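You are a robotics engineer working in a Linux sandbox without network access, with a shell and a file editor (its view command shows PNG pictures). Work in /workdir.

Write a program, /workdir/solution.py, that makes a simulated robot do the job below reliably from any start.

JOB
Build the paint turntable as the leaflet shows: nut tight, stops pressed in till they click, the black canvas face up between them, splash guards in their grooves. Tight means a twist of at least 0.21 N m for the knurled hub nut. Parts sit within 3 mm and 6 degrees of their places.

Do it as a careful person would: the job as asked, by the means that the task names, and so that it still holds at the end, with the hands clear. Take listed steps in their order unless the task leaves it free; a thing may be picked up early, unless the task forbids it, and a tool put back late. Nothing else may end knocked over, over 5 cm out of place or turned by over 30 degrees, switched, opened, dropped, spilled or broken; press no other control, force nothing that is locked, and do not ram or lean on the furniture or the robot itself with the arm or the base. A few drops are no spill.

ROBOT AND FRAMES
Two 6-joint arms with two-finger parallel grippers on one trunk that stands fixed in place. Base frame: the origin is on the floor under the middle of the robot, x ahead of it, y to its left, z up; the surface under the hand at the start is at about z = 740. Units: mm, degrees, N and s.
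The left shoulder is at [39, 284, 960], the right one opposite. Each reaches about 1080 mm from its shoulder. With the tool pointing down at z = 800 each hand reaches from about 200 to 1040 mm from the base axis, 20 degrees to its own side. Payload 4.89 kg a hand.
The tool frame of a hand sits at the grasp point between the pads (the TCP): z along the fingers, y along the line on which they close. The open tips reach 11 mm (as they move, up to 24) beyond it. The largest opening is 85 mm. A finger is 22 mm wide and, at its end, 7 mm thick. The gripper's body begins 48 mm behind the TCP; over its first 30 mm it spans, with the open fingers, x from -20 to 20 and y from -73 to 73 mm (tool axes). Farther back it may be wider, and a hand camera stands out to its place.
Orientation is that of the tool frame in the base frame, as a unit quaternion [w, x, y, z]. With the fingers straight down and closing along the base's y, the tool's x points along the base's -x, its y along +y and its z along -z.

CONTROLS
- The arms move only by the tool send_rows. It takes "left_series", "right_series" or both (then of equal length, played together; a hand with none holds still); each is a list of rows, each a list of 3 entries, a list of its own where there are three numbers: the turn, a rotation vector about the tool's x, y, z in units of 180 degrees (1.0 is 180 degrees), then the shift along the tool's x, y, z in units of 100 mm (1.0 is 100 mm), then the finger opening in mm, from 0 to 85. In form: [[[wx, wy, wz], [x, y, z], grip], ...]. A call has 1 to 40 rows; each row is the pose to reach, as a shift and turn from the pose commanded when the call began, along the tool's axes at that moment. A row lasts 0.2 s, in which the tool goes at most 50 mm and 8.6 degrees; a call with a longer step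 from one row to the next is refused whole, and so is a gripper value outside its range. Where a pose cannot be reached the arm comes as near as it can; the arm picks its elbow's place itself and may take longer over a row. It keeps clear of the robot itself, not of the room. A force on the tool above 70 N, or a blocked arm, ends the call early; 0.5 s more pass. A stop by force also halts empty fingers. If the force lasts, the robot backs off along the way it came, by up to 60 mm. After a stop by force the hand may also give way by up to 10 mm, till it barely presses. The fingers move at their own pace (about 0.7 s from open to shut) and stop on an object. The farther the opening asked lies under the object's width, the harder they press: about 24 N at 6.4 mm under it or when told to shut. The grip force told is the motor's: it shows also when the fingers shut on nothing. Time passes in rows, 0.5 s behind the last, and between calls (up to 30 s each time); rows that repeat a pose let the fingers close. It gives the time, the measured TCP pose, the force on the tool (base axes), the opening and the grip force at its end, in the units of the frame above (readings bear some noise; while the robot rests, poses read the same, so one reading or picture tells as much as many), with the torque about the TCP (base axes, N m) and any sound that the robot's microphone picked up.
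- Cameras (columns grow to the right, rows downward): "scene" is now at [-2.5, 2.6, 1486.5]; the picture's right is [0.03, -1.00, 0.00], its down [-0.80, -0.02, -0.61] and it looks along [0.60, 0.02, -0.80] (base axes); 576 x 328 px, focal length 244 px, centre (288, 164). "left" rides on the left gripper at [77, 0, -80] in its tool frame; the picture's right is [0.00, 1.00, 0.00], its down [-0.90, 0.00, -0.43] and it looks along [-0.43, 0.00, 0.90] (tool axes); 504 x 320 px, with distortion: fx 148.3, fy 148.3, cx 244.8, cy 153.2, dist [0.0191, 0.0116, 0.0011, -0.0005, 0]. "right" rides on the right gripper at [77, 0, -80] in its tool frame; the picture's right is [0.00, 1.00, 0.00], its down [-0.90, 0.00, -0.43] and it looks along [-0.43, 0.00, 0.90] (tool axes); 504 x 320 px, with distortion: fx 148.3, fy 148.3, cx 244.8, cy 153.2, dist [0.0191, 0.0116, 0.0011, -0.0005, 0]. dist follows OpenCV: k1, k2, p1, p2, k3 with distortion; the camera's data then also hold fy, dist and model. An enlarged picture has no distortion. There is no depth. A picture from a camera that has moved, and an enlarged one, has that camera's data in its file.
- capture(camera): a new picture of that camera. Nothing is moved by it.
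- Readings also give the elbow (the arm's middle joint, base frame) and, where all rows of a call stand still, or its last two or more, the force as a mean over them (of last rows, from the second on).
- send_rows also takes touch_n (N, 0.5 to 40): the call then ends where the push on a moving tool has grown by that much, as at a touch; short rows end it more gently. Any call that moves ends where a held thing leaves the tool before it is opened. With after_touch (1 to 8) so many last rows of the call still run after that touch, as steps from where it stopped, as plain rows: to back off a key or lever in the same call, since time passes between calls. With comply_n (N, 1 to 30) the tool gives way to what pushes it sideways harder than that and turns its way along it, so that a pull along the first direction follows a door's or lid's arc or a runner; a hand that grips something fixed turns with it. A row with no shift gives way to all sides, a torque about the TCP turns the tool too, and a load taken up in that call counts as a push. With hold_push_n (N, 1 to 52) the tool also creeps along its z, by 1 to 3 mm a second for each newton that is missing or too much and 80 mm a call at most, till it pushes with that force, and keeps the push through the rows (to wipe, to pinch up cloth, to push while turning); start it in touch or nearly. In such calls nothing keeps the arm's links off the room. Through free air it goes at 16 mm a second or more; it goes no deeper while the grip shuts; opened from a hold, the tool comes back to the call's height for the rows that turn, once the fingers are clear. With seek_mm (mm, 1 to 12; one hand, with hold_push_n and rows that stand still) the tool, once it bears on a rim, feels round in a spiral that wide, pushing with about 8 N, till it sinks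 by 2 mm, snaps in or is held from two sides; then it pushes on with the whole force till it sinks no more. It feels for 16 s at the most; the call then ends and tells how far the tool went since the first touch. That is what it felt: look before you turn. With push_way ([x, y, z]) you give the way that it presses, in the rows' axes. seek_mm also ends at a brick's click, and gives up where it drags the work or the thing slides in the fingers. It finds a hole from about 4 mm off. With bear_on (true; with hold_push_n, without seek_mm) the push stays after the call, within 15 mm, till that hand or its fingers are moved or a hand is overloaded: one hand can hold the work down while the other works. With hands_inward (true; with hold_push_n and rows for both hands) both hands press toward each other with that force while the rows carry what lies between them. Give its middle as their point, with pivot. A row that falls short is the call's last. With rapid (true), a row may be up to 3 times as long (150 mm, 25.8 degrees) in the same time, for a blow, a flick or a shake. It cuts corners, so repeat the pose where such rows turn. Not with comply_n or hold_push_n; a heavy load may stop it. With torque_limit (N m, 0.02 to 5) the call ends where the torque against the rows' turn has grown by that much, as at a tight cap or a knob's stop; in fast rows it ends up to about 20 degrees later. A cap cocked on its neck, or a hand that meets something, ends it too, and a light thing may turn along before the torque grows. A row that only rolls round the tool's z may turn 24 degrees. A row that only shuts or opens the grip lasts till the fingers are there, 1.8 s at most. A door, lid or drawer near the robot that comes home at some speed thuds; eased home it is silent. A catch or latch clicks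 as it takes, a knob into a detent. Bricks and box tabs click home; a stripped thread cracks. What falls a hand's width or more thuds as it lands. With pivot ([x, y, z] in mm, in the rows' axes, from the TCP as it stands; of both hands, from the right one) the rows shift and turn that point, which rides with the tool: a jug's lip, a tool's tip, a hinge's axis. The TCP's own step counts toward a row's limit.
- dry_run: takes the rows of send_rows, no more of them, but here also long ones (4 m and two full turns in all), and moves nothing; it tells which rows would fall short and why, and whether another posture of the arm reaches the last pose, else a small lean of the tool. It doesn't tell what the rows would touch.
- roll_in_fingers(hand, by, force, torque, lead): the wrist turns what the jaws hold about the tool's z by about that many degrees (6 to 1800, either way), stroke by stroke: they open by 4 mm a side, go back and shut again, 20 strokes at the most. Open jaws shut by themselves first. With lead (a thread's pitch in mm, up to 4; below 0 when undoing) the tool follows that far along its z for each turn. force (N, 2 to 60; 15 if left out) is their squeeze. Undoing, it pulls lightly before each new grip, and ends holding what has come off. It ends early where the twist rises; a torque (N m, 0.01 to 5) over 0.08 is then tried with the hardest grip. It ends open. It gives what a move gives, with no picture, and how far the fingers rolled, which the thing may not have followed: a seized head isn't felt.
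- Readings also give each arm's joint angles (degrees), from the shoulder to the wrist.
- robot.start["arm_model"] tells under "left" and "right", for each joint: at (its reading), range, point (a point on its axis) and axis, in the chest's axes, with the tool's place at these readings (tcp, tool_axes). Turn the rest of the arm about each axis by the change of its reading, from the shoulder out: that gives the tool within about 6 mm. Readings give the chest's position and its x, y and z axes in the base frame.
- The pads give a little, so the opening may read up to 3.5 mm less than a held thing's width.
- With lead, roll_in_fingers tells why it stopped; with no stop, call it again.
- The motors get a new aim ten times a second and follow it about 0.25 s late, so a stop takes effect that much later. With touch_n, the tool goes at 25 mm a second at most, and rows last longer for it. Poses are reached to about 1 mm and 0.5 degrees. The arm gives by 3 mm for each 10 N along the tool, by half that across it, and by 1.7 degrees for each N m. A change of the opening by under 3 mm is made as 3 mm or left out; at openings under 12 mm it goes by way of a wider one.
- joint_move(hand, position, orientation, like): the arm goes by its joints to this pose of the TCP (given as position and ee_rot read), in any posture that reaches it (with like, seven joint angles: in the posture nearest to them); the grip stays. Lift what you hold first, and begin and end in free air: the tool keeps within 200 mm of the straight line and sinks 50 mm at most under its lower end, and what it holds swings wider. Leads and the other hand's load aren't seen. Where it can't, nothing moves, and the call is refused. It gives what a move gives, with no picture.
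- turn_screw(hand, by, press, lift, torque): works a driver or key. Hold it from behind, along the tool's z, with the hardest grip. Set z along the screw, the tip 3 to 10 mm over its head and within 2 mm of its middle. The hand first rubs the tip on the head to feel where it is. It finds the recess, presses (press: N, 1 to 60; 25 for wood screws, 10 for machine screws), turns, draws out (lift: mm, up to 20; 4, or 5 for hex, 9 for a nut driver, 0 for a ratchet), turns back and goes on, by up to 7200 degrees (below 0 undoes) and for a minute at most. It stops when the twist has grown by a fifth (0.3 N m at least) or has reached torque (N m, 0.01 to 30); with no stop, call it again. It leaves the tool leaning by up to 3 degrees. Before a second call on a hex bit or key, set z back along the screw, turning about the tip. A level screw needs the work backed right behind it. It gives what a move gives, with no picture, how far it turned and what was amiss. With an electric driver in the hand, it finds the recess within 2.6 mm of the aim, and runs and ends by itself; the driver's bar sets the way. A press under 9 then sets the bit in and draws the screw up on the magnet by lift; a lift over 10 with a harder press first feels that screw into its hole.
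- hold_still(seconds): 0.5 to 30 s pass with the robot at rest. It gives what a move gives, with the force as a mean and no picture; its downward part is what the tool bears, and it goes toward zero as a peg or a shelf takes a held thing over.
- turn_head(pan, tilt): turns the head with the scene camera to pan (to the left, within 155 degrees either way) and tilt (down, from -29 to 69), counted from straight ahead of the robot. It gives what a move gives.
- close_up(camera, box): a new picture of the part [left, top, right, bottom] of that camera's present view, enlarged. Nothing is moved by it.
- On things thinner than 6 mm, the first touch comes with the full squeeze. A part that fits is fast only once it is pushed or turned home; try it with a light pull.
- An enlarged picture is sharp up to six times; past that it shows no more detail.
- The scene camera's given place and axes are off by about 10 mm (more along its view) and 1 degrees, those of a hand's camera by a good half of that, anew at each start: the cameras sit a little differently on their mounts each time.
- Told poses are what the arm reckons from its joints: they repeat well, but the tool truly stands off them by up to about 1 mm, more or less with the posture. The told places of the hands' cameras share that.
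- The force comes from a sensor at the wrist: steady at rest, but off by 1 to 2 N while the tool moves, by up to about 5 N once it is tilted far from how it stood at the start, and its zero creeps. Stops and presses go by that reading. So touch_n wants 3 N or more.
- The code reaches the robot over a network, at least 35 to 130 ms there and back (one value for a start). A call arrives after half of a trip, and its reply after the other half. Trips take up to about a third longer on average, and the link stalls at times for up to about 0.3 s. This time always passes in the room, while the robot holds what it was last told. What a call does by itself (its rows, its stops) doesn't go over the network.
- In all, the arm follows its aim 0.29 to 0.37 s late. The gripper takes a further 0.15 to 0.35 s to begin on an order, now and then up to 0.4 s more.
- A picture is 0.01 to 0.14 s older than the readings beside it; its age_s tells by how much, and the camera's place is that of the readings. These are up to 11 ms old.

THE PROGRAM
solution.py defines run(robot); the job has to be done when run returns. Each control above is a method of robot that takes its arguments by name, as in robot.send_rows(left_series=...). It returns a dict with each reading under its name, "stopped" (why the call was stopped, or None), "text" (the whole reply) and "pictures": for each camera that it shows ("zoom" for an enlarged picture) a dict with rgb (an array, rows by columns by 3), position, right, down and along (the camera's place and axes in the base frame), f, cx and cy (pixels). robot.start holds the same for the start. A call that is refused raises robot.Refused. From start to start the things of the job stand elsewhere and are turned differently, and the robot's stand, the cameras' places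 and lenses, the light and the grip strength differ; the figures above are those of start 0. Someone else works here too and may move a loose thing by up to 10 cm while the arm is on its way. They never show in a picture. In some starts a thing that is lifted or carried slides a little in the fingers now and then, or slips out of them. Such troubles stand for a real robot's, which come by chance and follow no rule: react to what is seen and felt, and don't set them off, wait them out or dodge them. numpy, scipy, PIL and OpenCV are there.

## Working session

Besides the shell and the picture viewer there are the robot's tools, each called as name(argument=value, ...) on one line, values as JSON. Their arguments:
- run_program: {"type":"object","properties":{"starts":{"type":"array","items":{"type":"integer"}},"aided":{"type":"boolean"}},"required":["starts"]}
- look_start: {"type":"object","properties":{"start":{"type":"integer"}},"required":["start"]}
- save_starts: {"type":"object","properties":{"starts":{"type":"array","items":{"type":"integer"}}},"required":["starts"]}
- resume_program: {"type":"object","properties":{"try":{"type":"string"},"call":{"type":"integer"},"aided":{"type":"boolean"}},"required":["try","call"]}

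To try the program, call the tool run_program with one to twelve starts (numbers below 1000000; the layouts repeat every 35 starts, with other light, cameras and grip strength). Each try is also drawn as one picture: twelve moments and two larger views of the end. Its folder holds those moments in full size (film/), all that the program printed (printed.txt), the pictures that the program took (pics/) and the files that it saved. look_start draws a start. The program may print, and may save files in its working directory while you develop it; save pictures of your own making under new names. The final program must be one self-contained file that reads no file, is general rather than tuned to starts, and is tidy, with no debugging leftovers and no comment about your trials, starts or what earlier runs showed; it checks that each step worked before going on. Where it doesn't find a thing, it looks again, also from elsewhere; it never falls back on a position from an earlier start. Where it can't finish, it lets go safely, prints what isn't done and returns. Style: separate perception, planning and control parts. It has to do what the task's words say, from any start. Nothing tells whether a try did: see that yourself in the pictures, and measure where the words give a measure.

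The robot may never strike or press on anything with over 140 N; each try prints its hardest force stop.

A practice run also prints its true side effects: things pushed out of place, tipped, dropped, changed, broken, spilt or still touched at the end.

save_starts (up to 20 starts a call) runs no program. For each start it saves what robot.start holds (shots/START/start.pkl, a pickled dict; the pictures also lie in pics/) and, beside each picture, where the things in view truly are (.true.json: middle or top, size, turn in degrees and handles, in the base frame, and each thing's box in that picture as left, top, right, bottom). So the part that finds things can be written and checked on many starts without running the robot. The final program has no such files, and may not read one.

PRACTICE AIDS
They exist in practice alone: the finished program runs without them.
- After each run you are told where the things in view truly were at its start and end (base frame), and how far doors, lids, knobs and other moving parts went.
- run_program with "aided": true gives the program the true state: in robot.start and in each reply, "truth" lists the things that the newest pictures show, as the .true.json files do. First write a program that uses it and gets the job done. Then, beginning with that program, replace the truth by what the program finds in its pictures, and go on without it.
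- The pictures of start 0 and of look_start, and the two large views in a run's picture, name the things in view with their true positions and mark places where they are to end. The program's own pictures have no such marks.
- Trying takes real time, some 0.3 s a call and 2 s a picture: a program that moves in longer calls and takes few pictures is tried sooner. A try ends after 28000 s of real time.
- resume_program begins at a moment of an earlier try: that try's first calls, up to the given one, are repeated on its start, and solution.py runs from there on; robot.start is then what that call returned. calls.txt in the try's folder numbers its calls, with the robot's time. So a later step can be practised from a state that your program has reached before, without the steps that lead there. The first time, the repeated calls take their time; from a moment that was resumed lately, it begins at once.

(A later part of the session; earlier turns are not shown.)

```bash
cd /workdir; cat src/i_carry.py
```

```text
# ======================================================================================
# Control: taking things and setting them on their seats
# ======================================================================================

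# offsets tried when a thing does not go in: away from the hand's camera, across that, and about the upright
NUDGES = [(0, 0, 0), (1.3, 0, 0), (0, 0, 1), (0, 0, -1), (-1.3, 0, 0), (0, 1.1, 0), (0, -1.1, 0), (2.5, 0, 0),
          (0, 0, 0)]
CRAMPED = 4.5


class Lost(Setback):
    """A thing is not where it was believed to be."""


class Cramped(Missing):
    """No hand can get at a thing, or with it to its seat."""


class Carrier:
    """Moves single things, checking each stage."""

    def __init__(self, rig, lookout):
        self.rig, self.lookout, self.bench = rig, lookout, rig.bench
        self.failures = collections.defaultdict(list)

    def spaces(self, thing):
        return [self.rig.space_alone(hand, [thing]) for hand in self.rig.hands.values()]

    def plans(self, thing, seat):
        """Where the thing goes next on the way to its seat, and the ways to get it there, the best first."""
        spaces, usual = self.spaces(thing), GRASPS[thing.shape]
        for goal in next_seats(self.bench, thing, seat):
            plans = grasp_plans(spaces, thing, goal, usual) if thing.pose.tilt < ASKEW else []
            plans = plans or grasp_plans(spaces, thing, goal, usual + AWKWARD_GRASPS.get(thing.shape, []))
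            if plans:
                return goal, plans
        return seat, []

    def hardship(self, thing, seat):
        return min((plan.cost for plan in self.plans(thing, seat)[1]), default=math.inf)

    def mount(self, thing, seat):
        """Gets a thing onto its seat, beginning anew after a setback."""
        for _ in range(10):
            hand, goal, plan = self.reach_for(thing, seat)
            attempt = plan.side, thing.pose @ plan.grasp.tool
            try:
                self.carry(hand, thing, plan, goal)
            except Slipped as setback:
                print(f"{thing.shape.name}: {setback}")
                self.draw_back(hand, thing, plan.grasp)
            except Setback as setback:
                self.failures[thing].append(attempt)
                if not isinstance(setback, Lost):
                    raise
                print(f"{thing.shape.name}: {setback}")
            if goal is seat and self.is_seated(hand, thing, seat):
                thing.parent = seat.parent
                return
            self.lookout.find_again(hand, thing)
        raise Missing(f"the {thing.shape.name} cannot be mounted")

    def carry(self, hand, thing, plan, seat):
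        """Takes a thing to its seat, or back if it does not go in."""
        turns = turns_at(0, 0, range(0, 360, thing.shape.period or 15))
        origin = Seat(Thing(thing.shape, thing.pose), turns, LIFT_FREE.get(thing.shape, 0.0) + 6, is_rough=True)
        self.take(hand, thing, plan.grasp)
        try:
            self.set_down(hand, plan.grasp, seat, plan.place)
        except Setback:
            if hand.load:
                self.set_down(hand, plan.grasp, origin, origin.parent.pose)
            raise

    def draw_back(self, hand, thing, grasp):
        """Takes the fingers away from a thing that has slipped out of them."""
        away = hand.pose @ Pose(grasp.back @ grasp.lifted.R)
        if self.rig.space(hand, [thing]).line_cost([hand.pose, away], gripper_balls(grasp.release), -2.0) < math.inf:
            hand.jaws(grasp.release)
            hand.go(away, step=12)

    def is_seated(self, hand, thing, seat):
        """Looks whether a thing that left the hand at or over its seat lies on it."""
        last, thing.pose = thing.pose, seat.nearest(thing.pose)
        if np.linalg.norm(flat(last.p - thing.pose.p)) < 12 and self.lookout.confirm(self.witness(hand, thing), thing):
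            return True
        thing.pose = last
        return False

    def witness(self, hand, thing):
        """The hand whose camera can see a thing that this hand has hold of."""
        return self.rig.other(hand) if thing.shape is CANVAS else hand

    def reach_for(self, thing, seat):
        """Brings a hand before the thing, by the best plan that has a free path and is unlike those that failed."""
        def likeness(plan):
            return sum(0.3 + 2 * np.all(tool.gap(thing.pose @ plan.grasp.tool) < vec(4, 10))
                       for side, tool in self.failures[thing] if side == plan.side)

        goal, plans = self.plans(thing, seat)
        for _ in range(3):
            if plans and (plans[0].cost < CRAMPED or thing.shape not in BARS) or not self.drag(thing):
                break
            goal, plans = self.plans(thing, seat)
        for plan in sorted(plans, key=lambda plan: plan.cost + likeness(plan)):
            hand = self.rig.hands[plan.side]
            try:
                self.rig.give_room(hand)
                hand.grip = plan.grasp.wide
                self.rig.travel(hand, thing.pose @ plan.grasp.tool.shifted(plan.grasp.back))
                return hand, goal, plan
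            except NoWay:
                continue
        raise Cramped(f"no hand can get at the {thing.shape.name}")

    def drag(self, thing):
        """Draws a thing by shut fingertips on its top to where there is more room; tells whether there is a way."""
        for side, tool, way in drag_plans(self.spaces(thing), thing)[:30]:
            hand, in_thing = self.rig.hands[side], thing.pose.inv() @ tool
            try:
                self.rig.give_room(hand)
                hand.grip = 0.0
                self.rig.travel(hand, tool.raised(35))
            except NoWay:
                continue
            if self.lookout.update(hand, thing):
                tool = thing.pose @ in_thing
                hand.go(tool.raised(35))
                if hand.feel(tool.raised(-4), 3.0, 2.0):
                    pressed = hand.pose.raised(-1.8)
                    hand.go(pressed, pressed.shifted(way), step=8)
                    thing.pose = thing.pose.shifted(way)
                hand.go(hand.pose.raised(35), step=12)
            if not self.lookout.update(hand, thing, reach=30, turn=30):
                self.lookout.find_again(hand, thing)
            return True
        return False

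    def take(self, hand, thing, grasp):
        """From before a thing: looks at it, takes hold of it and lifts it free."""
        if self.witness(hand, thing) is hand and not self.lookout.update(hand, thing, reach=12):
            raise Lost("it is not where it was seen")
        tool, space = thing.pose @ grasp.tool, self.rig.space(hand, [thing])
        before, path = tool.shifted(thing.pose.R @ grasp.back), way_out(space, thing, grasp)
        if not path or space.line_cost([tool, before], gripper_balls(grasp.wide), -2.0) == math.inf:
            raise Setback("there is no room for the fingers")
        hand.settle(before, 1.5, 1.0)
        if grasp.is_pinch:
            hand.settle(tool.raised(8))
            short = hand.feel(tool.raised(-5), 4.0, 1.0)
            if short < 6.5:
                hand.go(hand.pose.raised(-3) if short else tool, step=2)
                hand.seize(thing, grasp)
        elif hand.feel(tool, 5.0) < 2.0:
            hand.settle(tool, 1.0, 0.6)
            hand.seize(thing, grasp)
        if not hand.load:
            hand.jaws(grasp.wide)
            hand.go(before, step=12)
            raise Lost("the fingers did not get round it")
        hand.go(*path, step=8 if thing.shape is CANVAS else 14)

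    def reachable(self, hand, seat, place):
        """The seat's place as planned or, if the thing sits so in the fingers that this is out of reach, another."""
        space, shape = self.rig.space_alone(hand), hand.load.shape

        def cost(pose):
            tool = pose @ hand.hold.inv()
            way = [tool.raised(drop_height(shape, pose, tool, hand.width)), tool.raised(seat.entry + 12)]
            return space.line_cost(way, gripper_balls(round(hand.width)), -3.0)

        place = seat.nearest(place)
        return place if cost(place) < math.inf else next(iter(cheapest(seat.places(), cost)), place)

    def aim(self, hand, seat, place):
        """Brings the held thing just over its seat, as both are seen now; gives the seat's place."""
        def over_seat(clearance):
            return self.reachable(hand, seat, place).raised(seat.entry + clearance) @ hand.hold.inv()

        self.rig.give_room(hand)
        for _ in range(3):
            if seat.marks is None:
                break
            marks = seat.parent.pose(seat.marks)
            self.rig.move_to_see(hand, poses_around(over_seat(22)), marks + 0.5 * EZ)
            if self.lookout.update(hand, seat.parent, seat.marks, turn=seat.turn):
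                break
            self.lookout.find_base(hand)
        else:
            raise Setback(f"the {seat.parent.shape.name} is not to be seen")
        for _ in range(2):
            self.rig.travel(hand, over_seat(12 if seat.marks is None else 6))
            if not self.lookout.measure_load(hand) and not seat.is_rough:
                raise Setback(f"the {hand.load.shape.name} does not sit in the fingers as it should")
            if hand.pose.gap(over_seat(6))[1] < 4:
                break
            hand.go(hand.pose.raised(15), step=12)
        return self.reachable(hand, seat, place)

    def set_down(self, hand, grasp, seat, place):
        """Lowers the held thing onto its seat, lets go and draws back."""
        thing = hand.load
        for away, across, turn in (nudge for nudge in NUDGES if thing.shape.period or not nudge[2]):
            place = self.aim(hand, seat, place)
            shift = rot(hand.pose.yaw * EZ) @ vec(-away, across, 0)
            aimed = place.shifted(shift).turned(turn * min(1.5, 50 / thing.shape.radius) * EZ)
            if self.lower(hand, aimed, seat):
                hand.let_go(grasp.release)
                thing.pose = place
                hand.go(hand.pose.shifted(place.R @ grasp.back), step=14)
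                return
            hand.go(aimed.raised(seat.entry + 18) @ hand.hold.inv(), step=12)
        raise Setback(f"the {thing.shape.name} does not go onto its seat")

    def lower(self, hand, place, seat):
        """Lowers the held thing, slowly where it enters its seat and where it lands; tells whether it got there."""
        tool, start = place @ hand.hold.inv(), seat.entry + 1.5
        drop = drop_height(hand.load.shape, place, tool, hand.width)
        hand.settle(tool.raised(max(seat.entry, drop) + 3))
        if seat.is_snug:
            if not hand.dip(7.0, place.R):
                return False
            tool, start = hand.pose.at_height(tool.p[2]), hand.pose.p[2] - tool.p[2] - 3
        heights, end = [max(start, drop)], drop or -2.5
        while heights[-1] > end:
            heights.append(max(end, heights[-1] - (4.5 if 8 < heights[-1] < seat.entry - 7 else 1.5)))
        return hand.thread_down(tool, heights, drop + seat.slack, 7.0 if seat.is_snug else 3.5)
```

```bash
cd /workdir; python3 truth_list.py | tail -12; sed -n 1,60p dev.py; cat runs/037_start24/printed.txt; cat runs/037_start24/calls.txt | tail -30
```

```text
15 base 673,144@91|canv 975,170|wash 841,221|stop 446,235|guard 360,47|or 966,73@19|gr 960,-87@-81|bear 324,-136|hub 369,112|nut 244,165  740.0
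16 base 655,40@180|canv 975,120|wash 841,171|stop 446,185|guard 360,-3|or 979,-122@-34|gr 972,9@-17|bear 365,103|hub 470,102|nut 269,105  740.0
17 base 655,-10@180|canv 975,70|wash 841,121|stop 446,135|guard 360,-53|or 992,-19@-159|gr 1073,-174@172|bear 435,76|hub 464,0|nut 320,11  740.0
18 base 655,-10@180|canv 975,70|wash 841,121|stop 446,135|guard 360,-53|or 939,-91@4|gr 990,-38@180|bear 351,44|hub 452,41|nut 262,43  740.0
19 base 705,-10@180|canv 1025,70|wash 891,121|stop 496,135|guard 410,-53|or 1024,-31@173|gr 1026,-151@-175|bear 405,61|hub 505,54|nut 327,63  740.0
20 base 652,162@-89|canv 975,170|wash 841,221|stop 446,235|guard 360,47|or 1002,79@-176|gr 973,-77@-77|bear 463,133|hub 380,-232|nut 264,99  740.0
21 base 655,-10@-180|canv 975,70|wash 841,121|stop 446,135|guard 360,-53|or 947,-76@-172|gr 982,-170@-160|bear 551,165|hub 350,-262|nut 282,50  740.0
22 base 655,-10@180|canv 975,70|wash 841,121|stop 446,135|guard 360,-53|or 955,-47@-6|gr 954,-132@-10|bear 623,184|hub 311,-244|nut 321,32  740.0
24 base 655,-10@180|canv 975,70|wash 841,121|stop 446,135|guard 360,-53|or 1015,-74@0|gr 1054,-226@6|bear 384,40|hub 464,34|nut 285,35  740.0
25 base 639,-25@-175|canv 975,70|wash 841,121|stop 446,135|guard 360,-53|or 918,-56@-164|gr 994,-133@-179|bear 365,-6|hub 442,38|nut 284,36  740.0
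26 base 657,-35@-180|canv 975,20|wash 841,71|stop 446,85|guard 360,-103|or 921,140@178|gr 979,-179@172|bear 446,8|hub 358,-16|nut 274,23  740.0
27 base 705,90@180|canv 1025,170|wash 891,221|stop 496,235|guard 410,47|or 974,49@174|gr 951,-101@-156|bear 580,271|hub 485,119|nut 358,113  740.0
import glob,json,os,sys,time
exec(''.join(open('src/'+f).read() for f in sorted(os.listdir('src')) if f[0] in 'abcdef'))
np.set_printoptions(precision=2,suppress=True,linewidth=160)
def pic(p):
    d=json.load(open(p[:-4]+'.json')); d['rgb']=cv2.imread(p)[:,:,::-1].copy(); return d
CAM=Pose((77,0,-80),np.c_[[0,1,0],[-.9037,0,-.4282],[-.4282,0,.9037]])
def hand_view(p,w=85,corr=Pose()):
    v=View(pic(p),corr); tool=v.told@CAM.inv(); v.tool=tool; v.blockers=[s.placed(tool) for s in gripper_blockers(w)]; return v
def draw(view,items,scale=2):
    im=cv2.resize((view.rgb[:,:,::-1]*255).astype('u1'),None,fx=scale,fy=scale,interpolation=cv2.INTER_CUBIC)
    for shape,pose,*o in items:
        m=Match(view,shape,pose,o[0] if o else [],1.5)
        for p,off,w in zip(view.project(pose(m.points)),m.offsets,m.weights):
            good=w>.5 and abs(off)<1.2
            cv2.circle(im,tuple(int(round((c+.5)*scale*4-2)) for c in p),4,(0,255,255) if good else (255,0,255),-1,cv2.LINE_AA,2)
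    return im
def sheet(ims,cols,out='v/a.png',scale=1):
    h=max(i.shape[0] for i in ims); w=max(i.shape[1] for i in ims); M=np.zeros((-(-len(ims)//cols)*h,cols*w,3),'u1')
    for k,i in enumerate(ims): M[k//cols*h:k//cols*h+i.shape[0],k%cols*w:k%cols*w+i.shape[1]]=i
    cv2.imwrite(out,cv2.resize(M,None,fx=scale,fy=scale,interpolation=cv2.INTER_AREA))
from truth_list import truth
def T(s,name): return [t for t in truth(s%35) if name in t['name']]
def survey_pics(s): return sorted(glob.glob(f'runs/021_start{s}/pics/*.png'))[-17:]
STARTS=[0,1,5,8,9,12,15,17,45]
def run_state(run,k=1):
    d=json.load(open(f'runs/{run}/state_{k:02d}.json')); return d
def mount_of(run,side,k=1): return Pose(*run_state(run,k)['hands'][side]['mount'])
def log_pics(run):
    """call number -> picture path"""
    calls=[int(l.split()[0]) for l in open(f'runs/{run}/calls.txt') if 'close_up' in l]
    return dict(zip(calls,sorted(glob.glob(f'runs/{run}/pics/*zoom.png'),key=lambda p:int(os.path.basename(p).split('_')[0]))))
Stopped, as no hand can get at the green cross arm. Not done: lay the green arm across it; lay on the second washer; put on the nut; tighten the nut; put in the stops; press the stops home; lay in the canvas; square the cross to the base; put in the splash guards.
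73 194.7 s close_up
74 195.8 s send_rows
75 200.2 s send_rows
76 202.6 s send_rows
77 204.6 s send_rows
78 209.0 s send_rows
79 209.2 s close_up
80 210.6 s send_rows
81 210.7 s close_up
82 211.9 s send_rows
83 215.5 s send_rows
84 216.9 s send_rows
85 219.3 s send_rows
86 219.5 s close_up
87 225.6 s send_rows
88 225.7 s close_up
89 229.0 s send_rows
90 231.2 s send_rows
91 233.7 s send_rows
92 237.6 s send_rows
93 237.7 s close_up
94 239.3 s send_rows
95 239.5 s close_up
96 240.8 s send_rows
97 245.4 s send_rows
98 246.7 s send_rows
99 248.6 s send_rows
100 248.7 s close_up
101 256.9 s send_rows
102 258.0 s send_rows
```

```bash
cd /workdir; cat src/j_job.py; cat src/e_kin.py
```

```text
# ======================================================================================
# The job, step by step as the leaflet shows it
# ======================================================================================

NUT_TWIST, STOP_PUSHES = 0.3, (27.0, 38.0)


class Job:
    def __init__(self, robot):
        self.rig = Rig(robot)
        self.bench, self.lookout = self.rig.bench, Lookout(self.rig)
        self.carrier = Carrier(self.rig, self.lookout)
        self.left, self.right = self.rig.hands["left"], self.rig.hands["right"]

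    def steps(self):
        return [("find the kit", self.survey), ("lay the first washer on the base", self.first_washer),
                ("put on the thrust bearing", self.bearing), ("put on the hub", self.hub),
                ("lay in the orange arm", self.orange_arm), ("lay the green arm across it", self.green_arm),
                ("lay on the second washer", self.second_washer), ("put on the nut", self.nut),
                ("tighten the nut", self.tighten_nut), ("put in the stops", self.stops),
                ("press the stops home", self.press_stops), ("lay in the canvas", self.canvas),
                ("square the cross to the base", self.square_cross), ("put in the splash guards", self.guards)]

    def the(self, shape):
        return self.bench.all(shape)[0]

    def loose(self, shape):
        """One of this kind that is not mounted yet."""
        return min((t for t in self.bench.all(shape) if not t.parent), key=lambda t: t.pose.p[1] - t.pose.p[0])

    def mounted(self, shape):
        return sum(thing.parent is not None for thing in self.bench.all(shape))

    def bars(self):
        return [self.the(ORANGE_BAR), self.the(GREEN_BAR)]

    def see_cross(self, hand):
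        self.rig.give_room(hand)
        self.lookout.update_cross(hand)

    def survey(self):
        for hand in (self.right, self.left):
            hand.go(hand.pose.at_height(max(PARKED[hand.side].p[2], hand.pose.p[2])))
            hand.sweep([solve_joints(hand.side, PARKED[hand.side])], 44, 7.8)
        self.lookout.overview()
        self.lookout.calibrate(self.left)
        if not self.lookout.measure_leaflet(self.left):
            raise Missing("the leaflet is not where the head's camera saw it")
        self.lookout.calibrate(self.right)
        self.rig.give_room(self.left)
        self.lookout.take_stock(self.left)

    def mount(self, shape, seat):
        """Mounts a part of this kind; if the cross leaves no room for that, turns the cross first."""
        thing = self.loose(shape)
        try:
            self.carrier.mount(thing, seat)
        except Cramped:
            if not self.the(GREEN_BAR).parent:
                raise
            self.see_cross(self.left)
            self.turn_for(thing, seat)
            self.carrier.mount(thing, seat)

    def on_spindle(self, shape, poses):
        """A disc that is well down the spindle slides the rest of the way by itself."""
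        entry = SPINDLE_TOP - poses[0].p[2]
        self.mount(shape, Seat(self.bench.base, poses, entry, SPINDLE_TIP, 0.3, 9.0 if shape in DISCS else 3.0))

    def on_stud(self, shape, parent, poses, marks, turn):
        entry = self.the(HUB).pose.p[2] + STUD_TOP - (parent.pose @ poses[0]).p[2]
        self.mount(shape, Seat(parent, poses, entry, marks, turn))

    def first_washer(self):
        self.on_spindle(WASHER, turns_at(0, PLATE_TOP))

    def bearing(self):
        self.on_spindle(BEARING, turns_at(0, PLATE_TOP + WASHER.height))

    def hub(self):
        self.on_spindle(HUB, turns_at(0, PLATE_TOP + WASHER.height + BEARING.height, QUARTERS))

    def orange_arm(self):
        self.on_stud(ORANGE_BAR, self.the(HUB), turns_at(0, HUB_DECK, QUARTERS), LUG_MARKS, 8)

    def green_arm(self):
        self.on_stud(GREEN_BAR, self.the(ORANGE_BAR), turns_at(0, 0, (90, 270)), NOTCH_MARKS, 8)

    def second_washer(self):
        self.on_stud(WASHER, self.the(HUB), turns_at(0, HUB_DECK + BAR_HEIGHT), STUD_TIP, 0.3)

    def nut(self):
        self.on_stud(NUT, self.the(HUB), turns_at(0, STUD_TOP - 8), STUD_TIP, 0.3)

    def straddle_bar(self, hand, options, opening):
        """Puts the fingers on either side of a bar's end, at the first of some tool poses to which there is a way."""
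        self.rig.give_room(hand)
        hand.grip = opening
        for tool in options:
            try:
                self.rig.travel(hand, tool.raised(40))
            except NoWay:
                continue
            if hand.feel(tool, 4.0, 3.0) > 3:
                hand.go(tool.raised(40))
                raise Setback("the fingers did not get round the cross arm")
            return tool
        raise Setback("there is no way to the cross arm")

    def over_nut(self):
        return tips_at(self.the(NUT).pose(3.5 * EZ), tool_down(EZ), 46)

    def tighten_nut(self):
        """One hand keeps the cross from turning while the other runs the nut down."""
        self.see_cross(self.left)
        within_reach = joints_allowed(solve_joints("right", self.over_nut().raised(60)))
        holder, turner = (self.left, self.right) if within_reach else (self.right, self.left)
        space = self.rig.space(holder, other_at=self.over_nut())
        holds = [straddle(end, 85, lean, 32) for end in bar_ends(self.bars()) for lean in (45, 55, 35)]
        self.straddle_bar(holder, cheapest(holds, lambda t: space.line_cost([t, t.raised(40)], gripper_balls(32))), 32)
        try:
            self.run_nut_down(turner)
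        finally:
            self.rig.park(turner)
            holder.go(holder.pose.raised(40))

    def run_nut_down(self, hand):
        nut, tight = self.the(NUT), self.the(HUB).pose.p[2] + HUB_DECK + BAR_HEIGHT + WASHER.height
        hand.grip = 46.0
        self.rig.travel(hand, self.over_nut().raised(40))
        if not self.lookout.update(hand, nut):
            raise Setback("the nut is not to be seen")
        tool = self.over_nut()
        hand.settle(tool.raised(40))
        try:
            if hand.feel(tool, 5.0) > 2:
                raise Setback("the fingers did not get round the nut")
            is_tight = hand.screw(nut.pose.p[2] - tight, NUT_PITCH, NUT_TWIST)
            nut.pose = nut.pose.at_height(tight if is_tight else max(tight, nut.pose.p[2] + hand.pose.p[2] - tool.p[2]))
        finally:
            hand.go(hand.pose.raised(40), tool.raised(40))
        if not is_tight or not self.lookout.confirm(hand, nut):
            raise Setback("the nut did not come tight")

    def stops(self):
        """A peg that misses its hole tips the cross till nearly the same depth, so these seats allow little slack."""
        self.see_cross(self.left)
        for bar, x in list(itertools.product(self.bars(), (STOP_CIRCLE, -STOP_CIRCLE)))[self.mounted(STOP):]:
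            self.mount(STOP, Seat(bar, turns_at(x, BAR_HEIGHT + 1), 9, ring(10, BAR_HEIGHT, x)[::4, :3], 1.0, 0.3))

    def cross_turned(self, angle, plan):
        """What a planner gives if the cross were turned by an angle."""
        hub = self.the(HUB)
        pose = hub.pose
        self.bench.move(hub, pose.turned(angle * EZ))
        result = plan()
        self.bench.move(hub, pose)
        return result

    def turn_cross(self, angle, tolerance):
        """Turns the cross by one of its ends."""
        hand, hub = self.left, self.the(HUB)
        goal = hub.pose.yaw + angle
        for _ in range(4):
            angle = wrap(goal - hub.pose.yaw)
            if abs(angle) < tolerance:
                return
            rotor = [t for t in self.bench.things if t.rides_on(hub)]
            space, sweep = self.rig.space_alone(hand, rotor), angle + math.copysign(1.2, angle)

            def arc(tool, count):
                return [tool.turned(a * EZ, hub.pose.p) for a in np.linspace(0, sweep, count)]

            ends = cheapest([straddle(end, 94, 0, 36) for end in bar_ends(self.bars())],
                            lambda tool: space.line_cost(arc(tool, 4), gripper_balls(36)))
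            tool = self.straddle_bar(hand, ends, 36)
            hand.jaws(28)
            hand.play(paced(lambda t: tool.turned(t * sweep * EZ, hub.pose.p), 6, 3), touch_n=7.0)
            hand.jaws(36)
            hand.go(hand.pose.raised(45), step=12)
            self.bench.move(hub, hub.pose.turned(angle * EZ))
            self.lookout.update_cross(hand)
        raise Setback("the cross does not stay as it is turned")

    def turn_for(self, thing, seat):
        """Turns the cross to where it leaves most room for getting a thing to its seat."""
        def cost(angle):
            return self.cross_turned(angle, lambda: self.carrier.hardship(thing, seat)) + abs(angle) / 90

        self.turn_cross(next(iter(cheapest(range(-45, 45, 15), cost)), 0), 4)

    def press_stops(self):
        for bar, clicks in zip(self.bars(), (2, 4)):
            self.press_pair(bar, clicks)
        if self.rig.link.clicks < 4:
            raise Setback(f"only {self.rig.link.clicks} of the four stops clicked")

    def press_pair(self, bar, clicks):
        """Presses the stops of a bar till so many clicks are heard in all, one with each hand lest the cross tip."""
        pair = [stop for stop in self.bench.all(STOP) if stop.parent is bar]

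        def plan():
            spaces = [self.rig.space_alone(hand) for hand in (self.left, self.right)]
            return pressing_poses(spaces, [stop.pose(STOP.height * EZ) for stop in pair])

        self.see_cross(self.left)
        if plan()[1] is None:
            self.turn_cross(min((45, -45), key=lambda angle: self.cross_turned(angle, plan)[0]), 6)
        tools = plan()[1]
        if tools is None:
            raise Setback("the hands cannot get at two opposite stops")
        for side, hand in self.rig.hands.items():
            hand.grip = 0.0
            self.rig.travel(hand, tools[side].raised(25))
        for side, hand in self.rig.hands.items():
            stop = min(pair, key=lambda s: s.pose.gap(tools[side])[0])
            seen = self.lookout.sight(hand, stop)
            if not seen:
                raise Setback("a stop is not under the fingers")
            tools[side] = tools[side].shifted(seen.p - stop.pose.p)
        for push in STOP_PUSHES:
            self.rig.press_both(tools, push)
            if self.rig.link.clicks >= clicks:
                break
        for stop in pair:
            stop.pose = stop.pose.at_height(bar.pose.p[2] + BAR_HEIGHT)

    def canvas(self):
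        canvas, hub = self.the(CANVAS), self.the(HUB)
        seat = Seat(hub, turns_at(0, HUB_DECK + BAR_HEIGHT + 10, QUARTERS), 14)
        self.see_cross(self.left)
        pose = next(self.lookout.sights_from_above(self.left, canvas, 235, reach=20), None)
        if pose:
            canvas.pose = pose
        else:
            self.lookout.find_again(self.left, canvas)
        self.turn_for(canvas, seat)
        self.see_cross(self.right)
        self.mount(CANVAS, seat)

    def square_cross(self):
        self.turn_cross(wrap(self.bench.base.pose.yaw - self.the(CANVAS).pose.yaw, 90), 2.5)

    def guards(self):
        for side in QUARTERS[self.mounted(GUARD):]:
            frame = upright(0, 0, 0, side)
            grooves = frame(np.vstack([ring(4, POST_TOP, GROOVE, y)[::4, :3] for y in (114, -114)]))
            poses = [frame @ pose for pose in turns_at(GROOVE, PLATE_TOP, (90, 270))]
            self.mount(GUARD, Seat(self.bench.base, poses, POST_TOP - PLATE_TOP, grooves, 2.0, is_snug=True))

    def perform(self, name, step):
        """Does a step, taking it up again after a setback."""
        for tries_left in (3, 2, 1, 0):
            try:
                return step()
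            except Setback as setback:
                if not tries_left or self.left.load or self.right.load:
                    raise
                print(f"Again: {name}, as {setback}.")

    def withdraw(self):
        """Sets down whatever a hand still holds and takes both hands away."""
        for hand in (self.left, self.right):
            try:
                if hand.load:
                    hand.feel(hand.pose.raised(TABLE_Z - 3 - hand.load.pose.p[2]), 4.0)
                    hand.let_go(min(85.0, hand.width + 12))
                    hand.go(hand.pose.shifted(-50 * hand.pose.R[:, 2]), step=14)
                if self.bench.leaflet:
                    self.rig.park(hand)
            except Setback as setback:
                print(f"The {hand.side} hand stays where it is: {setback}.")


def run(robot):
    job = Job(robot)
    steps = job.steps()
    try:
        while steps:
            job.perform(*steps[0])
            steps.pop(0)
    except Exception as reason:  # whatever went wrong, the hands have to let go and come away
        print(f"Stopped, as {reason}. Not done: {'; '.join(name for name, _ in steps)}.")
    job.withdraw()
# ======================================================================================
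# Planning: the arms' kinematics and clearances
# ======================================================================================

SHOULDER = vec(60.0, 420.0, 960.0)
UPPER_ARM, FOREARM, WRIST_LINK, HAND_LENGTH = 425.0, 392.0, 100.0, 242.0
UPPER_ARM_OFFSET, FOREARM_OFFSET, HAND_OFFSET = 138.0, 7.0, 134.0
JOINT_LOW = vec(-165, -90, 9, -62, -165, -171)
JOINT_HIGH = vec(165, 108, 160, 268, 165, 171)
SWING = vec(1, 1, 0.7, 0.4, 0.4, 0.2)  # how far each joint moves the hand, against the first
TRUNK = drum(138, 0, 1500)
MIRROR = {"left": vec(1, 1, 1), "right": vec(1, -1, 1)}


def tip_reach(opening):
    """How far the fingertips reach beyond the TCP."""
    return math.sqrt(57.15 ** 2 - (opening / 2 - 4.9) ** 2) - 32.0


def _arm_plane(swivel):
    """Returns the normal of the arm's plane and a function from an angle off the vertical to a direction in it."""
    out = heading(-swivel)
    return np.cross(EZ, out), lambda t: math.sin(math.radians(t)) * out + math.cos(math.radians(t)) * EZ


def _wrist_axes(q):
    normal, way = _arm_plane(q[0])
    slope = q[1] + q[2] - q[3] + 90
    z = math.sin(math.radians(q[4])) * way(slope + 90) - math.cos(math.radians(q[4])) * normal
    return way(slope), z


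def solve_joints(side, tool, near_roll=0.0):
    """The six joint angles for a tool pose, or None."""
    m = MIRROR[side]
    p, R = tool.p * m, tool.R * np.outer(m, m)
    wrist = p - HAND_LENGTH * R[:, 2] - SHOULDER
    span = math.hypot(wrist[0], wrist[1])
    if span < HAND_OFFSET + 40:
        return None
    swivel = -math.degrees(math.atan2(wrist[1], wrist[0]) + math.asin(HAND_OFFSET / span))
    normal, way = _arm_plane(swivel)
    bend = math.degrees(math.acos(np.clip(-R[:, 2] @ normal, -1, 1)))
    slope = math.degrees(math.atan2(R[:, 2] @ way(90), R[2, 2])) - 90
    end = wrist - WRIST_LINK * way(slope)
    r, h = end @ way(90), end[2]
    cosine = (r * r + h * h - UPPER_ARM ** 2 - FOREARM ** 2) / (2 * UPPER_ARM * FOREARM)
    if abs(cosine) > 1:
        return None
    elbow = math.acos(cosine)
    lift = math.atan2(r, h) - math.atan2(FOREARM * math.sin(elbow), UPPER_ARM + FOREARM * math.cos(elbow))
    lift, elbow = math.degrees(lift), math.degrees(elbow)
    pitch = wrap(lift + elbow + 90 - slope - 103) + 103
    x0 = -way(slope)
    roll = -math.degrees(math.atan2(R[:, 0] @ np.cross(R[:, 2], x0), R[:, 0] @ x0))
    return vec(swivel, lift, elbow, pitch, bend, near_roll + wrap(roll - near_roll))


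def tool_pose(side, q):
    """The tool pose at these joint angles."""
    normal, way = _arm_plane(q[0])
    a, z = _wrist_axes(q)
    p = (SHOULDER - HAND_OFFSET * normal + UPPER_ARM * way(q[1]) + FOREARM * way(q[1] + q[2])
         + WRIST_LINK * a + HAND_LENGTH * z)
    m = MIRROR[side]
    return Pose(p * m, np.c_[-a, np.cross(a, z), z] @ rot(-q[5] * EZ) * np.outer(m, m))


def joints_allowed(q):
    return q is not None and bool(np.all(q >= JOINT_LOW) and np.all(q <= JOINT_HIGH)) and q[4] > 7


def _chain(start, end, count, radius):
    return np.c_[np.linspace(start, end, count), np.full(count, radius)]


def link_balls(side, q):
    """Balls (x, y, z, radius) that cover the arm from the shoulder to the gripper's body."""
    normal, way = _arm_plane(q[0])
    a, z = _wrist_axes(q)
    upper = SHOULDER - UPPER_ARM_OFFSET * normal
    elbow = SHOULDER - FOREARM_OFFSET * normal + UPPER_ARM * way(q[1])
    w1 = elbow + FOREARM * way(q[1] + q[2])
    w2 = w1 - (HAND_OFFSET - FOREARM_OFFSET) * normal
    w3 = w2 + WRIST_LINK * a
    balls = np.vstack([
        _chain(upper, upper + UPPER_ARM * way(q[1]), 9, 60.0), _chain(elbow, w1, 15, 42.0),
        _chain(w1 + 22 * normal, w2, 7, 42.0), _chain(w2 - 22 * a, w3, 6, 42.0),
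        _chain(w3 - 32 * z, w3 + 112 * z, 9, 40.0)])
    balls[:, :3] *= MIRROR[side]
    return balls


@functools.lru_cache(maxsize=None)
def gripper_balls(opening):
    """Balls in the tool frame that cover the fingers, their links and the camera."""
    tip, half = tip_reach(opening), opening / 2
    knuckle = vec(0, 54 + 0.14 * opening, -72 - 0.09 * opening)
    parts = [_chain((x, half + 3.5, tip - 3.5), (x, half + 3.5, tip - 36), 6, 3.5) for x in (-7.5, 0, 7.5)]
    parts += [_chain((0, half + 7, tip - 13), (0, half + 8, tip - 40), 4, 6.5),
              _chain((0, half + 21, tip - 54), knuckle, 5, 13.0), _chain(knuckle, (0, 30, -88), 3, 12.0),
              _chain((0, 12, -70), (0, 24, -88), 2, 21.0)]
    finger = np.vstack(parts)
    extras = np.vstack([_chain((82, 0, -93), (45, 0, -114), 3, 19.0), _chain((-45, 0, -90), (-45, 0, -106), 2, 17.0)])
    return np.vstack([finger, finger * vec(1, -1, 1, 1), extras])


def placed_balls(balls, pose):
    return np.c_[pose(balls[:, :3]), balls[:, 3]]
```

```bash
cd /workdir; cat src/c_kit.py | sed -n 1,200p; sed -n 1,200p src/h_look.py
```

```text
# ======================================================================================
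# The kit: each shape has its origin in the middle of its foot
# ======================================================================================

TABLE_Z = 740.0
PLATE_TOP, SPINDLE_TOP, POST_TOP, GROOVE = 17.0, 47.0, 87.0, 122.5
HUB_DECK, STUD_TOP, BAR_HEIGHT, STOP_CIRCLE, NUT_PITCH = 24.0, 57.0, 14.0, 82.0, 1.5
QUARTERS = (0.0, 90.0, 180.0, 270.0)


def ring(radius, z, x=0.0, y=0.0):
    """Edge samples, as rows of place and direction, round a level circle."""
    t = np.linspace(0, 2 * math.pi, int(12 + 3 * radius), endpoint=False)
    return np.c_[x + radius * np.cos(t), y + radius * np.sin(t), np.full(len(t), z), -np.sin(t), np.cos(t), 0 * t]


def line(start, end, spacing):
    start, way = np.array(start, float), np.subtract(end, start)
    count = max(2, round(np.linalg.norm(way) / spacing))
    t = (np.arange(count) + 1.0) / (count + 1)
    return np.c_[start + t[:, None] * way, np.tile(unit(way), (count, 1))]


def outline(corners, z, spacing):
    return np.vstack([line((*a, z), (*b, z), spacing) for a, b in zip(corners, [*corners[1:], corners[0]])])


def rectangle(half_x, half_y, x=0.0, y=0.0):
    return [(x + half_x, y + half_y), (x - half_x, y + half_y), (x - half_x, y - half_y), (x + half_x, y - half_y)]


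def prism(corners, low, high, spacing):
    uprights = [line((*c, low), (*c, high), spacing) for c in corners]
    return np.vstack([outline(corners, low, spacing), outline(corners, high, spacing), *uprights])


def placed_edges(edges, pose):
    return np.c_[pose(edges[:, :3]), edges[:, 3:] @ pose.R.T]


def four_times(edges):
    return np.vstack([placed_edges(edges, upright(0, 0, 0, yaw)) for yaw in QUARTERS])


class Shape:
    """What a kind of thing looks like and what room it takes.

    face is the solid whose top shows its colour, period the turn after which it looks the same (0 if round),
    barrels are upright round walls (radius, low, high) whose outline depends on where they are seen from,
    and rests are the tilts at which it may come to lie when it falls.
    """

    def __init__(self, name, colour, period, solids, edges, barrels=(), face=None, rests=()):
        self.name, self.colour, self.period, self.rests = name, colour, period, rests
        self.solids, self.edges, self.barrels = solids, np.vstack(edges), barrels
        self.height, self.middle = self.edges[:, 2].max(), solids[0].pose.p
        self.radius = np.hypot(self.edges[:, 0], self.edges[:, 1]).max()
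        self._describe_face(face or solids[0])

    def _describe_face(self, face):
        """Places to sample when searching: the face's core, spots all over it, its rim from inside and outside."""
        half, circle = face.half, np.array([heading(30.0 * k) for k in range(12)])
        self.detail = min(half[:2].max() / 14, half[:2].min(), max(3.5, half[:2].min() / 22))
        self.apart = np.clip(1.2 * half, 8, 140) * (1.6 if self.period == 180 else 1.0)
        self.core = face.pose(0.72 * half[:2].min() * circle[::2] + half[2] * EZ)
        if face.is_round:
            spots, rim, outward = np.vstack([0.6 * circle, 0.82 * circle]), circle, circle
        else:
            spots = np.array([(x, y, 0) for x in np.linspace(-0.92, 0.92, 12) for y in (-0.7, 0, 0.7)])
            outward = np.repeat(circle[::3], 2, axis=0)
            rim = outward + np.cross(EZ, outward) * np.tile([[0.4], [-0.4]], (4, 1))
        self.spots = face.pose((spots + EZ) * half)
        self.inside = face.pose((rim + EZ) * half - outward * np.minimum(3.0, 0.6 * half))
        self.outside = face.pose((rim + EZ) * half + outward * 3.5)
        points, normal = self.edges[:, :3], face.pose.R[:, 2]
        hidden = np.any([s.hides(face.pose(1e4 * EZ), points + 0.3 * normal) for s in self.solids], axis=0)
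        on_top = ((points - face.pose.p) @ normal > half[2] - 0.8) & (np.abs(self.edges[:, 3:] @ normal) < 0.5)
        self.crest = self.edges[on_top & ~hidden]
        self.outline = (self.crest if self.radius > 50 else self.edges)[::2, :3]

    def laid(self, R, spot):
        """The pose with these axes in which the shape's middle lies over a spot and its lowest edge as high as that."""
        return Pose(spot - flat(R @ self.middle) - (self.edges[:, :3] @ R[2]).min() * EZ, R)

    def edges_from(self, eye):
        """All edge samples, with the outlines of round walls for an eye in the shape's frame."""
        found, bearing = [self.edges], bearing_of(eye)
        for radius, low, high in self.barrels:
            if math.hypot(eye[0], eye[1]) > 1.5 * radius:
                spread = math.degrees(math.acos(radius / math.hypot(eye[0], eye[1])))
                for foot in (radius * heading(bearing + spread), radius * heading(bearing - spread)):
                    found.append(line(foot + low * EZ, foot + high * EZ, 2.0))
        return np.vstack(found)


def _base():
    half = [(110.6, 110.6), (119.25, 110.6), (119.25, 117.6), (125.75, 117.6), (125.75, 110.6), (134.2, 110.6)]
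    top = half + [(134.2, 134.2)] + [c[::-1] for c in half[:0:-1]]
    post = [outline(top, POST_TOP, 3.0)]
    post += [line((*c, PLATE_TOP), (*c, POST_TOP), 9.0) for c in rectangle(11.85, 11.85, GROOVE, GROOVE)]
    post += [line((134, -110, PLATE_TOP), (134, 110, PLATE_TOP), 6.0)]
    solids = [slab(134, 134, 0, PLATE_TOP), drum(5, PLATE_TOP, SPINDLE_TOP - 3),
              drum(3.2, PLATE_TOP, SPINDLE_TOP)]
    solids += [slab(11.8, 11.8, PLATE_TOP, POST_TOP, x, y) for x, y in rectangle(GROOVE, GROOVE)]
    return Shape("base", "wood", 90, solids, [four_times(np.vstack(post)), ring(3.2, SPINDLE_TOP)],
                 [(5, PLATE_TOP + 14, SPINDLE_TOP - 4)])


def _hub():
    lug = [(13.2, 13.2), (23.5, 13.2), (19.0, 19.0), (13.2, 23.5)]
    lugs = four_times(np.vstack([outline(lug, 30, 1.5), line((13.2, 13.2, 24), (23.5, 13.2, 24), 2.0),
                                 line((13.2, 13.2, 24), (13.2, 23.5, 24), 2.0)]))
    solids = [drum(27.8, 0, HUB_DECK - 0.4), drum(5, HUB_DECK, STUD_TOP - 4),
              drum(3, HUB_DECK, STUD_TOP)]
    solids += [slab(3.5, 3.5, HUB_DECK, 30, x, y) for x, y in rectangle(16.7, 16.7)]
    return Shape("hub", "purple", 90, solids, [ring(28, 0.3), ring(27.9, HUB_DECK - 0.4), lugs, ring(3.0, STUD_TOP)],
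                 [(28, 1, HUB_DECK - 1), (5, 32, STUD_TOP - 5)], rests=(25, 90, 130))


def _bar(colour, notch_up):
    flat, notched = (0.0, BAR_HEIGHT) if notch_up else (BAR_HEIGHT, 0.0)
    middle = BAR_HEIGHT / 2
    edges = [outline(rectangle(100, 12), flat, 4.0), outline(rectangle(12.5, 12), middle, 3.0),
             ring(5.8, flat), ring(5.8, middle)]
    solids = [slab(12.5, 12, flat, middle)]
    for side in (1, -1):
        edges += [outline(rectangle(43.75, 12, side * 56.25), notched, 4.0)]
        edges += [ring(3.6, z, side * STOP_CIRCLE) for z in (0.0, BAR_HEIGHT)]
        edges += [line((side * 100, y, 0), (side * 100, y, BAR_HEIGHT), 3.0) for y in (12, -12)]
        solids += [slab(43.75, 12, 0, BAR_HEIGHT, side * 56.25)]
    return Shape(colour + " cross arm", colour, 180, solids, edges, face=slab(100, 12, 0, BAR_HEIGHT))


def _disc(name, colour, radius, bore, height):
    """Its rims are bevelled."""
    edges = [ring(radius - 0.3, height - 0.1), ring(bore, height), ring(radius - 0.2, 0.1)]
    return Shape(name, colour, 0, [drum(radius - 0.3, 0, height - 0.1)], edges,
                 [(radius - 0.1, 1, height - 1)] if height > 5 else [], rests=(25, 55, 90))


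def _leaflet():
    """The board leans back from its foot, which runs along x; it faces +y."""
    board = Pose((0, 0, 3), rot(-60.5 * EX)) @ Pose((0, -151.5, 0))
    edges = placed_edges(outline(rectangle(211.7, 151.5), 0, 10.0), board)
    return Shape("leaflet", "paper", 360, [slab(211.7, 151.5, -3, 0).placed(board)], [edges])


def _board(name, colour, period, half_x, half_y, height, spacing):
    return Shape(name, colour, period, [slab(half_x, half_y, 0, height)],
                 [prism(rectangle(half_x, half_y), 0, height, spacing)])


BASE, HUB, LEAFLET = _base(), _hub(), _leaflet()
BARS = ORANGE_BAR, GREEN_BAR = _bar("orange", True), _bar("green", False)
WASHER = _disc("washer", "steel", 17.0, 5.85, 2.0)
BEARING = _disc("thrust bearing", "steel", 20.0, 5.9, 11.0)
NUT = _disc("hub nut", "black", 15.75, 5.25, 14.0)
DISCS = WASHER, BEARING, NUT
STOP = Shape("stop", "red", 0, [drum(12.8, 0, 9.3), drum(5, 9, 21), drum(3, 9, 24), drum(3.5, -10, 0)],
             [ring(12.8, 0), ring(12.85, 9.3), ring(3, 24)], [(13, 1, 8.5), (5, 12, 20)], rests=(46, 90, 125))
CANVAS = _board("canvas", "black", 90, 75, 75, 18, 5.0)
GUARD = _board("splash guard", "white", 180, 117, 2.5, 95, 5.0)
GUARD.edges = np.vstack([GUARD.edges] + [line((x, -2.5, 95), (x, 2.5, 95), 0.6) for x in (117, -117)])


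class Thing:
    """A thing of some shape where it is believed to be, and the thing that it is mounted on."""

    def __init__(self, shape, pose):
        self.shape, self.pose, self.parent = shape, pose, None

    def solids(self):
        return [s.placed(self.pose) for s in self.shape.solids]

    def rides_on(self, other):
        return self is other or (self.parent is not None and self.parent.rides_on(other))


# ======================================================================================
# Perception with the moving cameras
# ======================================================================================

# how many there are of each part, and how high over the table each stands in its holder
STOCK = {GUARD: (4, 6), CANVAS: (1, 40), ORANGE_BAR: (1, 0), GREEN_BAR: (1, 0), HUB: (1, 0), STOP: (4, 14),
         WASHER: (2, 18), BEARING: (1, 0), NUT: (1, 0)}
UNMISTAKABLE, FOUND, CONFIRMED = 0.77, 0.6, 0.48
SPINDLE_TIP, STUD_TIP = ring(5, SPINDLE_TOP)[::4, :3], ring(5, STUD_TOP)[::4, :3]
LUG_MARKS = np.vstack([STUD_TIP, ring(24, 30.5)[::7, :3]])
NOTCH_MARKS = outline(rectangle(22, 12), BAR_HEIGHT, 11.0)[:, :3]


class Missing(Exception):
    """Something that the job needs cannot be found or done."""


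def best(fits):
    return max(fits, key=lambda fit: fit.merit, default=None)


class Lookout:
    """Finds the things, and keeps what the bench knows of them true."""

    def __init__(self, rig):
        self.rig, self.bench, self.link = rig, rig.bench, rig.link

    def look(self, hand, points, margin):
        view = hand.look(points, margin)
        view.blockers += self.rig.other(hand).blockers()
        return view

    def overview(self):
        """Finds the base, and the leaflet that faces it, roughly with the head's camera."""
        rough = vec(FREE, FREE, 15, 1.5, 1.5, FREE)
        for pan, tilt in ((-8, 48), (-28, 48), (12, 48), (-8, 36), (-8, 60)):
            self.link.call("turn_head", pan=pan, tilt=tilt)
            lens = self.link.call("capture", camera="scene")["pictures"]["scene"]
            camera = View(lens).camera
            middle = camera.p + camera.R[:, 2] * (TABLE_Z - camera.p[2]) / camera.R[2, 2]
            view = View(self.link.enlarge("scene", lens, camera, middle[None] + 60 * EZ, 270))
            base = best(search(view, BASE, upright(*middle), 420, 45, 3, rough))
            if base and base.merit > FOUND and base.shown > 0.7:
                self.bench.base = Thing(BASE, base.pose.levelled().at_height(TABLE_Z))
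                leaflet = best(search(view, LEAFLET, upright(*base.pose.p).shifted(-260 * EY), 200, 15, 4, rough,
                                      self.bench.solids()))
                if leaflet and leaflet.merit > 0.8 and leaflet.shown > 0.7:
                    self.bench.leaflet = Thing(LEAFLET, leaflet.pose.levelled().at_height(TABLE_Z))
                    return
        raise Missing("the base or the leaflet is not to be seen")

    def calibrate(self, hand):
        """Learns how the hand's camera sits on its mount, from views of the bare base from afar and from near."""
        base = self.bench.base
        self.rig.give_room(hand)
        hand.grip = 85.0
        for _ in range(4):
            try:
                far = [self.view_base(hand, yaw, aside) for yaw, aside in ((0, 95), (-90, -95))]
                hand.mount, pose, _ = mount_error(far, base.pose)
                base.pose = pose.levelled().at_height(TABLE_Z)
                near = [self.view_spindle(hand, yaw) for yaw in (-110, -20, 70)]
                mount, pose, agreement = mount_error(far + near, base.pose)
                if agreement > 0.7:
                    hand.mount, base.pose = mount, pose.levelled().at_height(TABLE_Z)
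                    return
            except Setback as setback:
                print(f"calibrating again: {setback}")
            hand.mount = Pose()
        raise Missing(f"the {hand.side} camera's views of the base do not agree")

    def view_base(self, hand, yaw, aside):
        base = self.bench.base
        for margin, reach in ((15, 45), (110, 140), (15, 45), (110, 140), (15, 45)):
            corners = base.pose(np.array([(*c, POST_TOP + 1) for c in rectangle(125, 125)]))
            if margin < 50:
                tools = [tool for way in (aside, -aside)
                         for tool in poses_facing(base.pose.p + way * heading(yaw + 90), 350, yaw)]
                self.rig.move_to_see(hand, tools, corners, choice=12)
            view = self.look(hand, corners, margin)
            fit = best(f for dz in range(-28, 29, 8) for f in search(view, BASE, base.pose.raised(dz), reach,
                                                                     reach / 5, 1, UNSURE))
            if fit and fit.merit > FOUND:
                base.pose = fit.pose.levelled().at_height(TABLE_Z)
                if margin < 50:
                    hand.brightness = view.brightness
                    return fit.match
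        raise Setback("the base is not where it was seen")

    def view_spindle(self, hand, yaw):
        base = self.bench.base
        tip, tool = base.pose(SPINDLE_TIP), tool_down(base.pose.p + 10 * heading(yaw) + 125 * EZ, yaw)
        self.rig.move_to_see(hand, poses_leant(hand.side, tool, tip[0]), tip, choice=1)
        view = self.look(hand, tip, 12)
        fit = refine(view, BASE, base.pose, vec(5, 5, 0.5, 0.01, 0.01, 0.01))
        if fit.support < 0.7:
            raise Setback("the spindle is not where it was seen")
        return fit.match

    def measure_leaflet(self, hand):
        """Corrects the place of the leaflet; tells whether it was seen."""
        leaflet = self.bench.leaflet
        board = leaflet.pose(LEAFLET.edges[::6, :3])
        for distance, turn in ((470, 0), (520, 20), (520, -20)):
            tools = poses_facing(board.mean(axis=0), distance, leaflet.pose.yaw - 90 + turn, 48)
            try:
                self.rig.move_to_see(hand, tools, board + 5 * leaflet.pose.R[:, 1], choice=12)
            except NoWay:
                continue
            fit = best(search(self.look(hand, board, 35), LEAFLET, leaflet.pose, 60, 8, 3,
                              vec(FREE, FREE, 2, 0.7, 0.7, FREE), self.bench.solids([leaflet])))
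            if fit and fit.merit > FOUND:
                leaflet.pose = fit.pose.levelled().at_height(TABLE_Z)
                return True
        return False

    def view_table(self, hand, point, yaw, half_size=(150, 200), without=()):
        """A view of the table round a point, if the hand can get to one."""
        try:
            self.rig.move_to_see(hand, poses_facing(point, 350, yaw), point[None] + 130 * EZ, without)
        except NoWay:
            return
        yield self.look(hand, point + np.array([(*c, 40) for c in rectangle(*half_size)]), 0), point

    def bench_views(self, hand):
        """Views of the table, one after the other: before and behind the base first, then all round it."""
        spots = [(-295, -100), (300, -40), (-160, 80), (-295, -250), (0, 150), (300, 130), (300, -200), (0, -100)]
        for yaw, (x, y) in itertools.product((0, -60), spots):
            yield from self.view_table(hand, self.bench.base.pose.p + vec(x, y, 0), yaw)

    def sightings(self, view, shape, near, floor, reach, but=None):
        """Fits that could be a thing of this shape which is not yet known, or is the one thing left out."""
        others = self.bench.solids([but])
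        fits = search(view, shape, upright(*near[:2], floor), reach, count=3 + STOCK[shape][0], others=others)
        return [fit for fit in fits if fit.merit > FOUND and self.in_sight(fit, shape, but) > 0.55]

    def in_sight(self, fit, shape, but=None):
        return fit.match.view.shows(fit.pose(shape.spots), self.bench.solids([but])).mean()

    def is_vacant(self, shape, pose, but=None):
        """Tells whether no other thing is in that place; the light leaflet gives way to a part that falls there."""
        things = (self.bench.base, *self.bench.things, *([] if but else [self.bench.leaflet]))
        known = [s for t in things if t is not but for s in t.solids()]
        inner = np.vstack([shape.spots, shape.core]) - 0.8 * EZ
        return Solids(known).distances(pose(inner)).min() > -0.5

    def take_stock(self, hand):
        """Finds all parts of the kit, looking from more and more places till none is missing.

        Stains and shadows can pass for the colourless discs, so a poor fit of one counts only when no view does better.
        """
        def missing():
            return [shape for shape, (count, _) in STOCK.items() if len(self.bench.all(shape)) < count]

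        def views():
            for number, view in enumerate(self.bench_views(hand)):
                yield view
                for shape in missing() if number % 4 == 2 else ():
                    for fellow in self.bench.all(shape)[:1]:
                        yield from self.view_table(hand, fellow.pose.at_height(TABLE_Z).p, -8 * number)

        seen = []
        for number, (view, point) in enumerate(views()):
            seen += [(fit, shape) for shape in missing()
                     for fit in self.sightings(view, shape, point, TABLE_Z + STOCK[shape][1], 340)]
            if number >= 2:
                for fit, shape in sorted(seen, key=lambda s: -s[0].merit * self.in_sight(*s)):
                    pose = fit.pose.levelled().at_height(TABLE_Z + STOCK[shape][1])
                    if (shape in missing() and (shape not in DISCS or fit.merit > UNMISTAKABLE or number > 11)
                            and self.is_vacant(shape, pose) and self.in_sight(fit, shape) > 0.4):
                        self.bench.things.append(Thing(shape, pose))
                if not missing():
                    self.bench.add_holders()
                    return
        raise Missing("not found: " + ", ".join(shape.name for shape in missing()))

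    def look_at(self, hand, points, margin):
        """A view of those of the points that the hand itself does not hide."""
        plain = unhidden((hand.pose @ HAND_CAMERA).p, points, hand.blockers())
        return self.look(hand, points[plain] if plain.sum() > 3 else points, margin)

    def sight(self, hand, thing, marks=None, reach=10.0, turn=8.0, least=CONFIRMED):
        """The pose of a thing near where it is believed to be, from where the hand is; None if it is not there.

        A view of some marks shows too little of the thing's face to go by its colour.
        """
        shape, others = thing.shape, self.bench.solids([thing])
        view = self.look_at(hand, thing.pose(shape.outline if marks is None else marks), reach)
        spread, rating = np.r_[RESTING[:5], turn], operator.attrgetter("merit" if marks is None else "support")
        fit = refine(view, shape, thing.pose, spread, others)
        if rating(fit) < 0.7:
            fit = max([fit, *search(view, shape, thing.pose, reach, turn, 2, spread, others)], key=rating)
        without_colour = FOUND if marks is not None or thing.pose.tilt > ASKEW else 0.85
        if fit.merit > least or fit.support > without_colour:
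            return (fit.pose if thing.pose.tilt > ASKEW else fit.pose.levelled()).at_height(thing.pose.p[2])
        return None

    def update(self, hand, thing, marks=None, reach=10.0, turn=8.0):
        """Corrects the place of a thing and of what it bears; tells whether it was seen."""
        pose = self.sight(hand, thing, marks, reach, turn)
```

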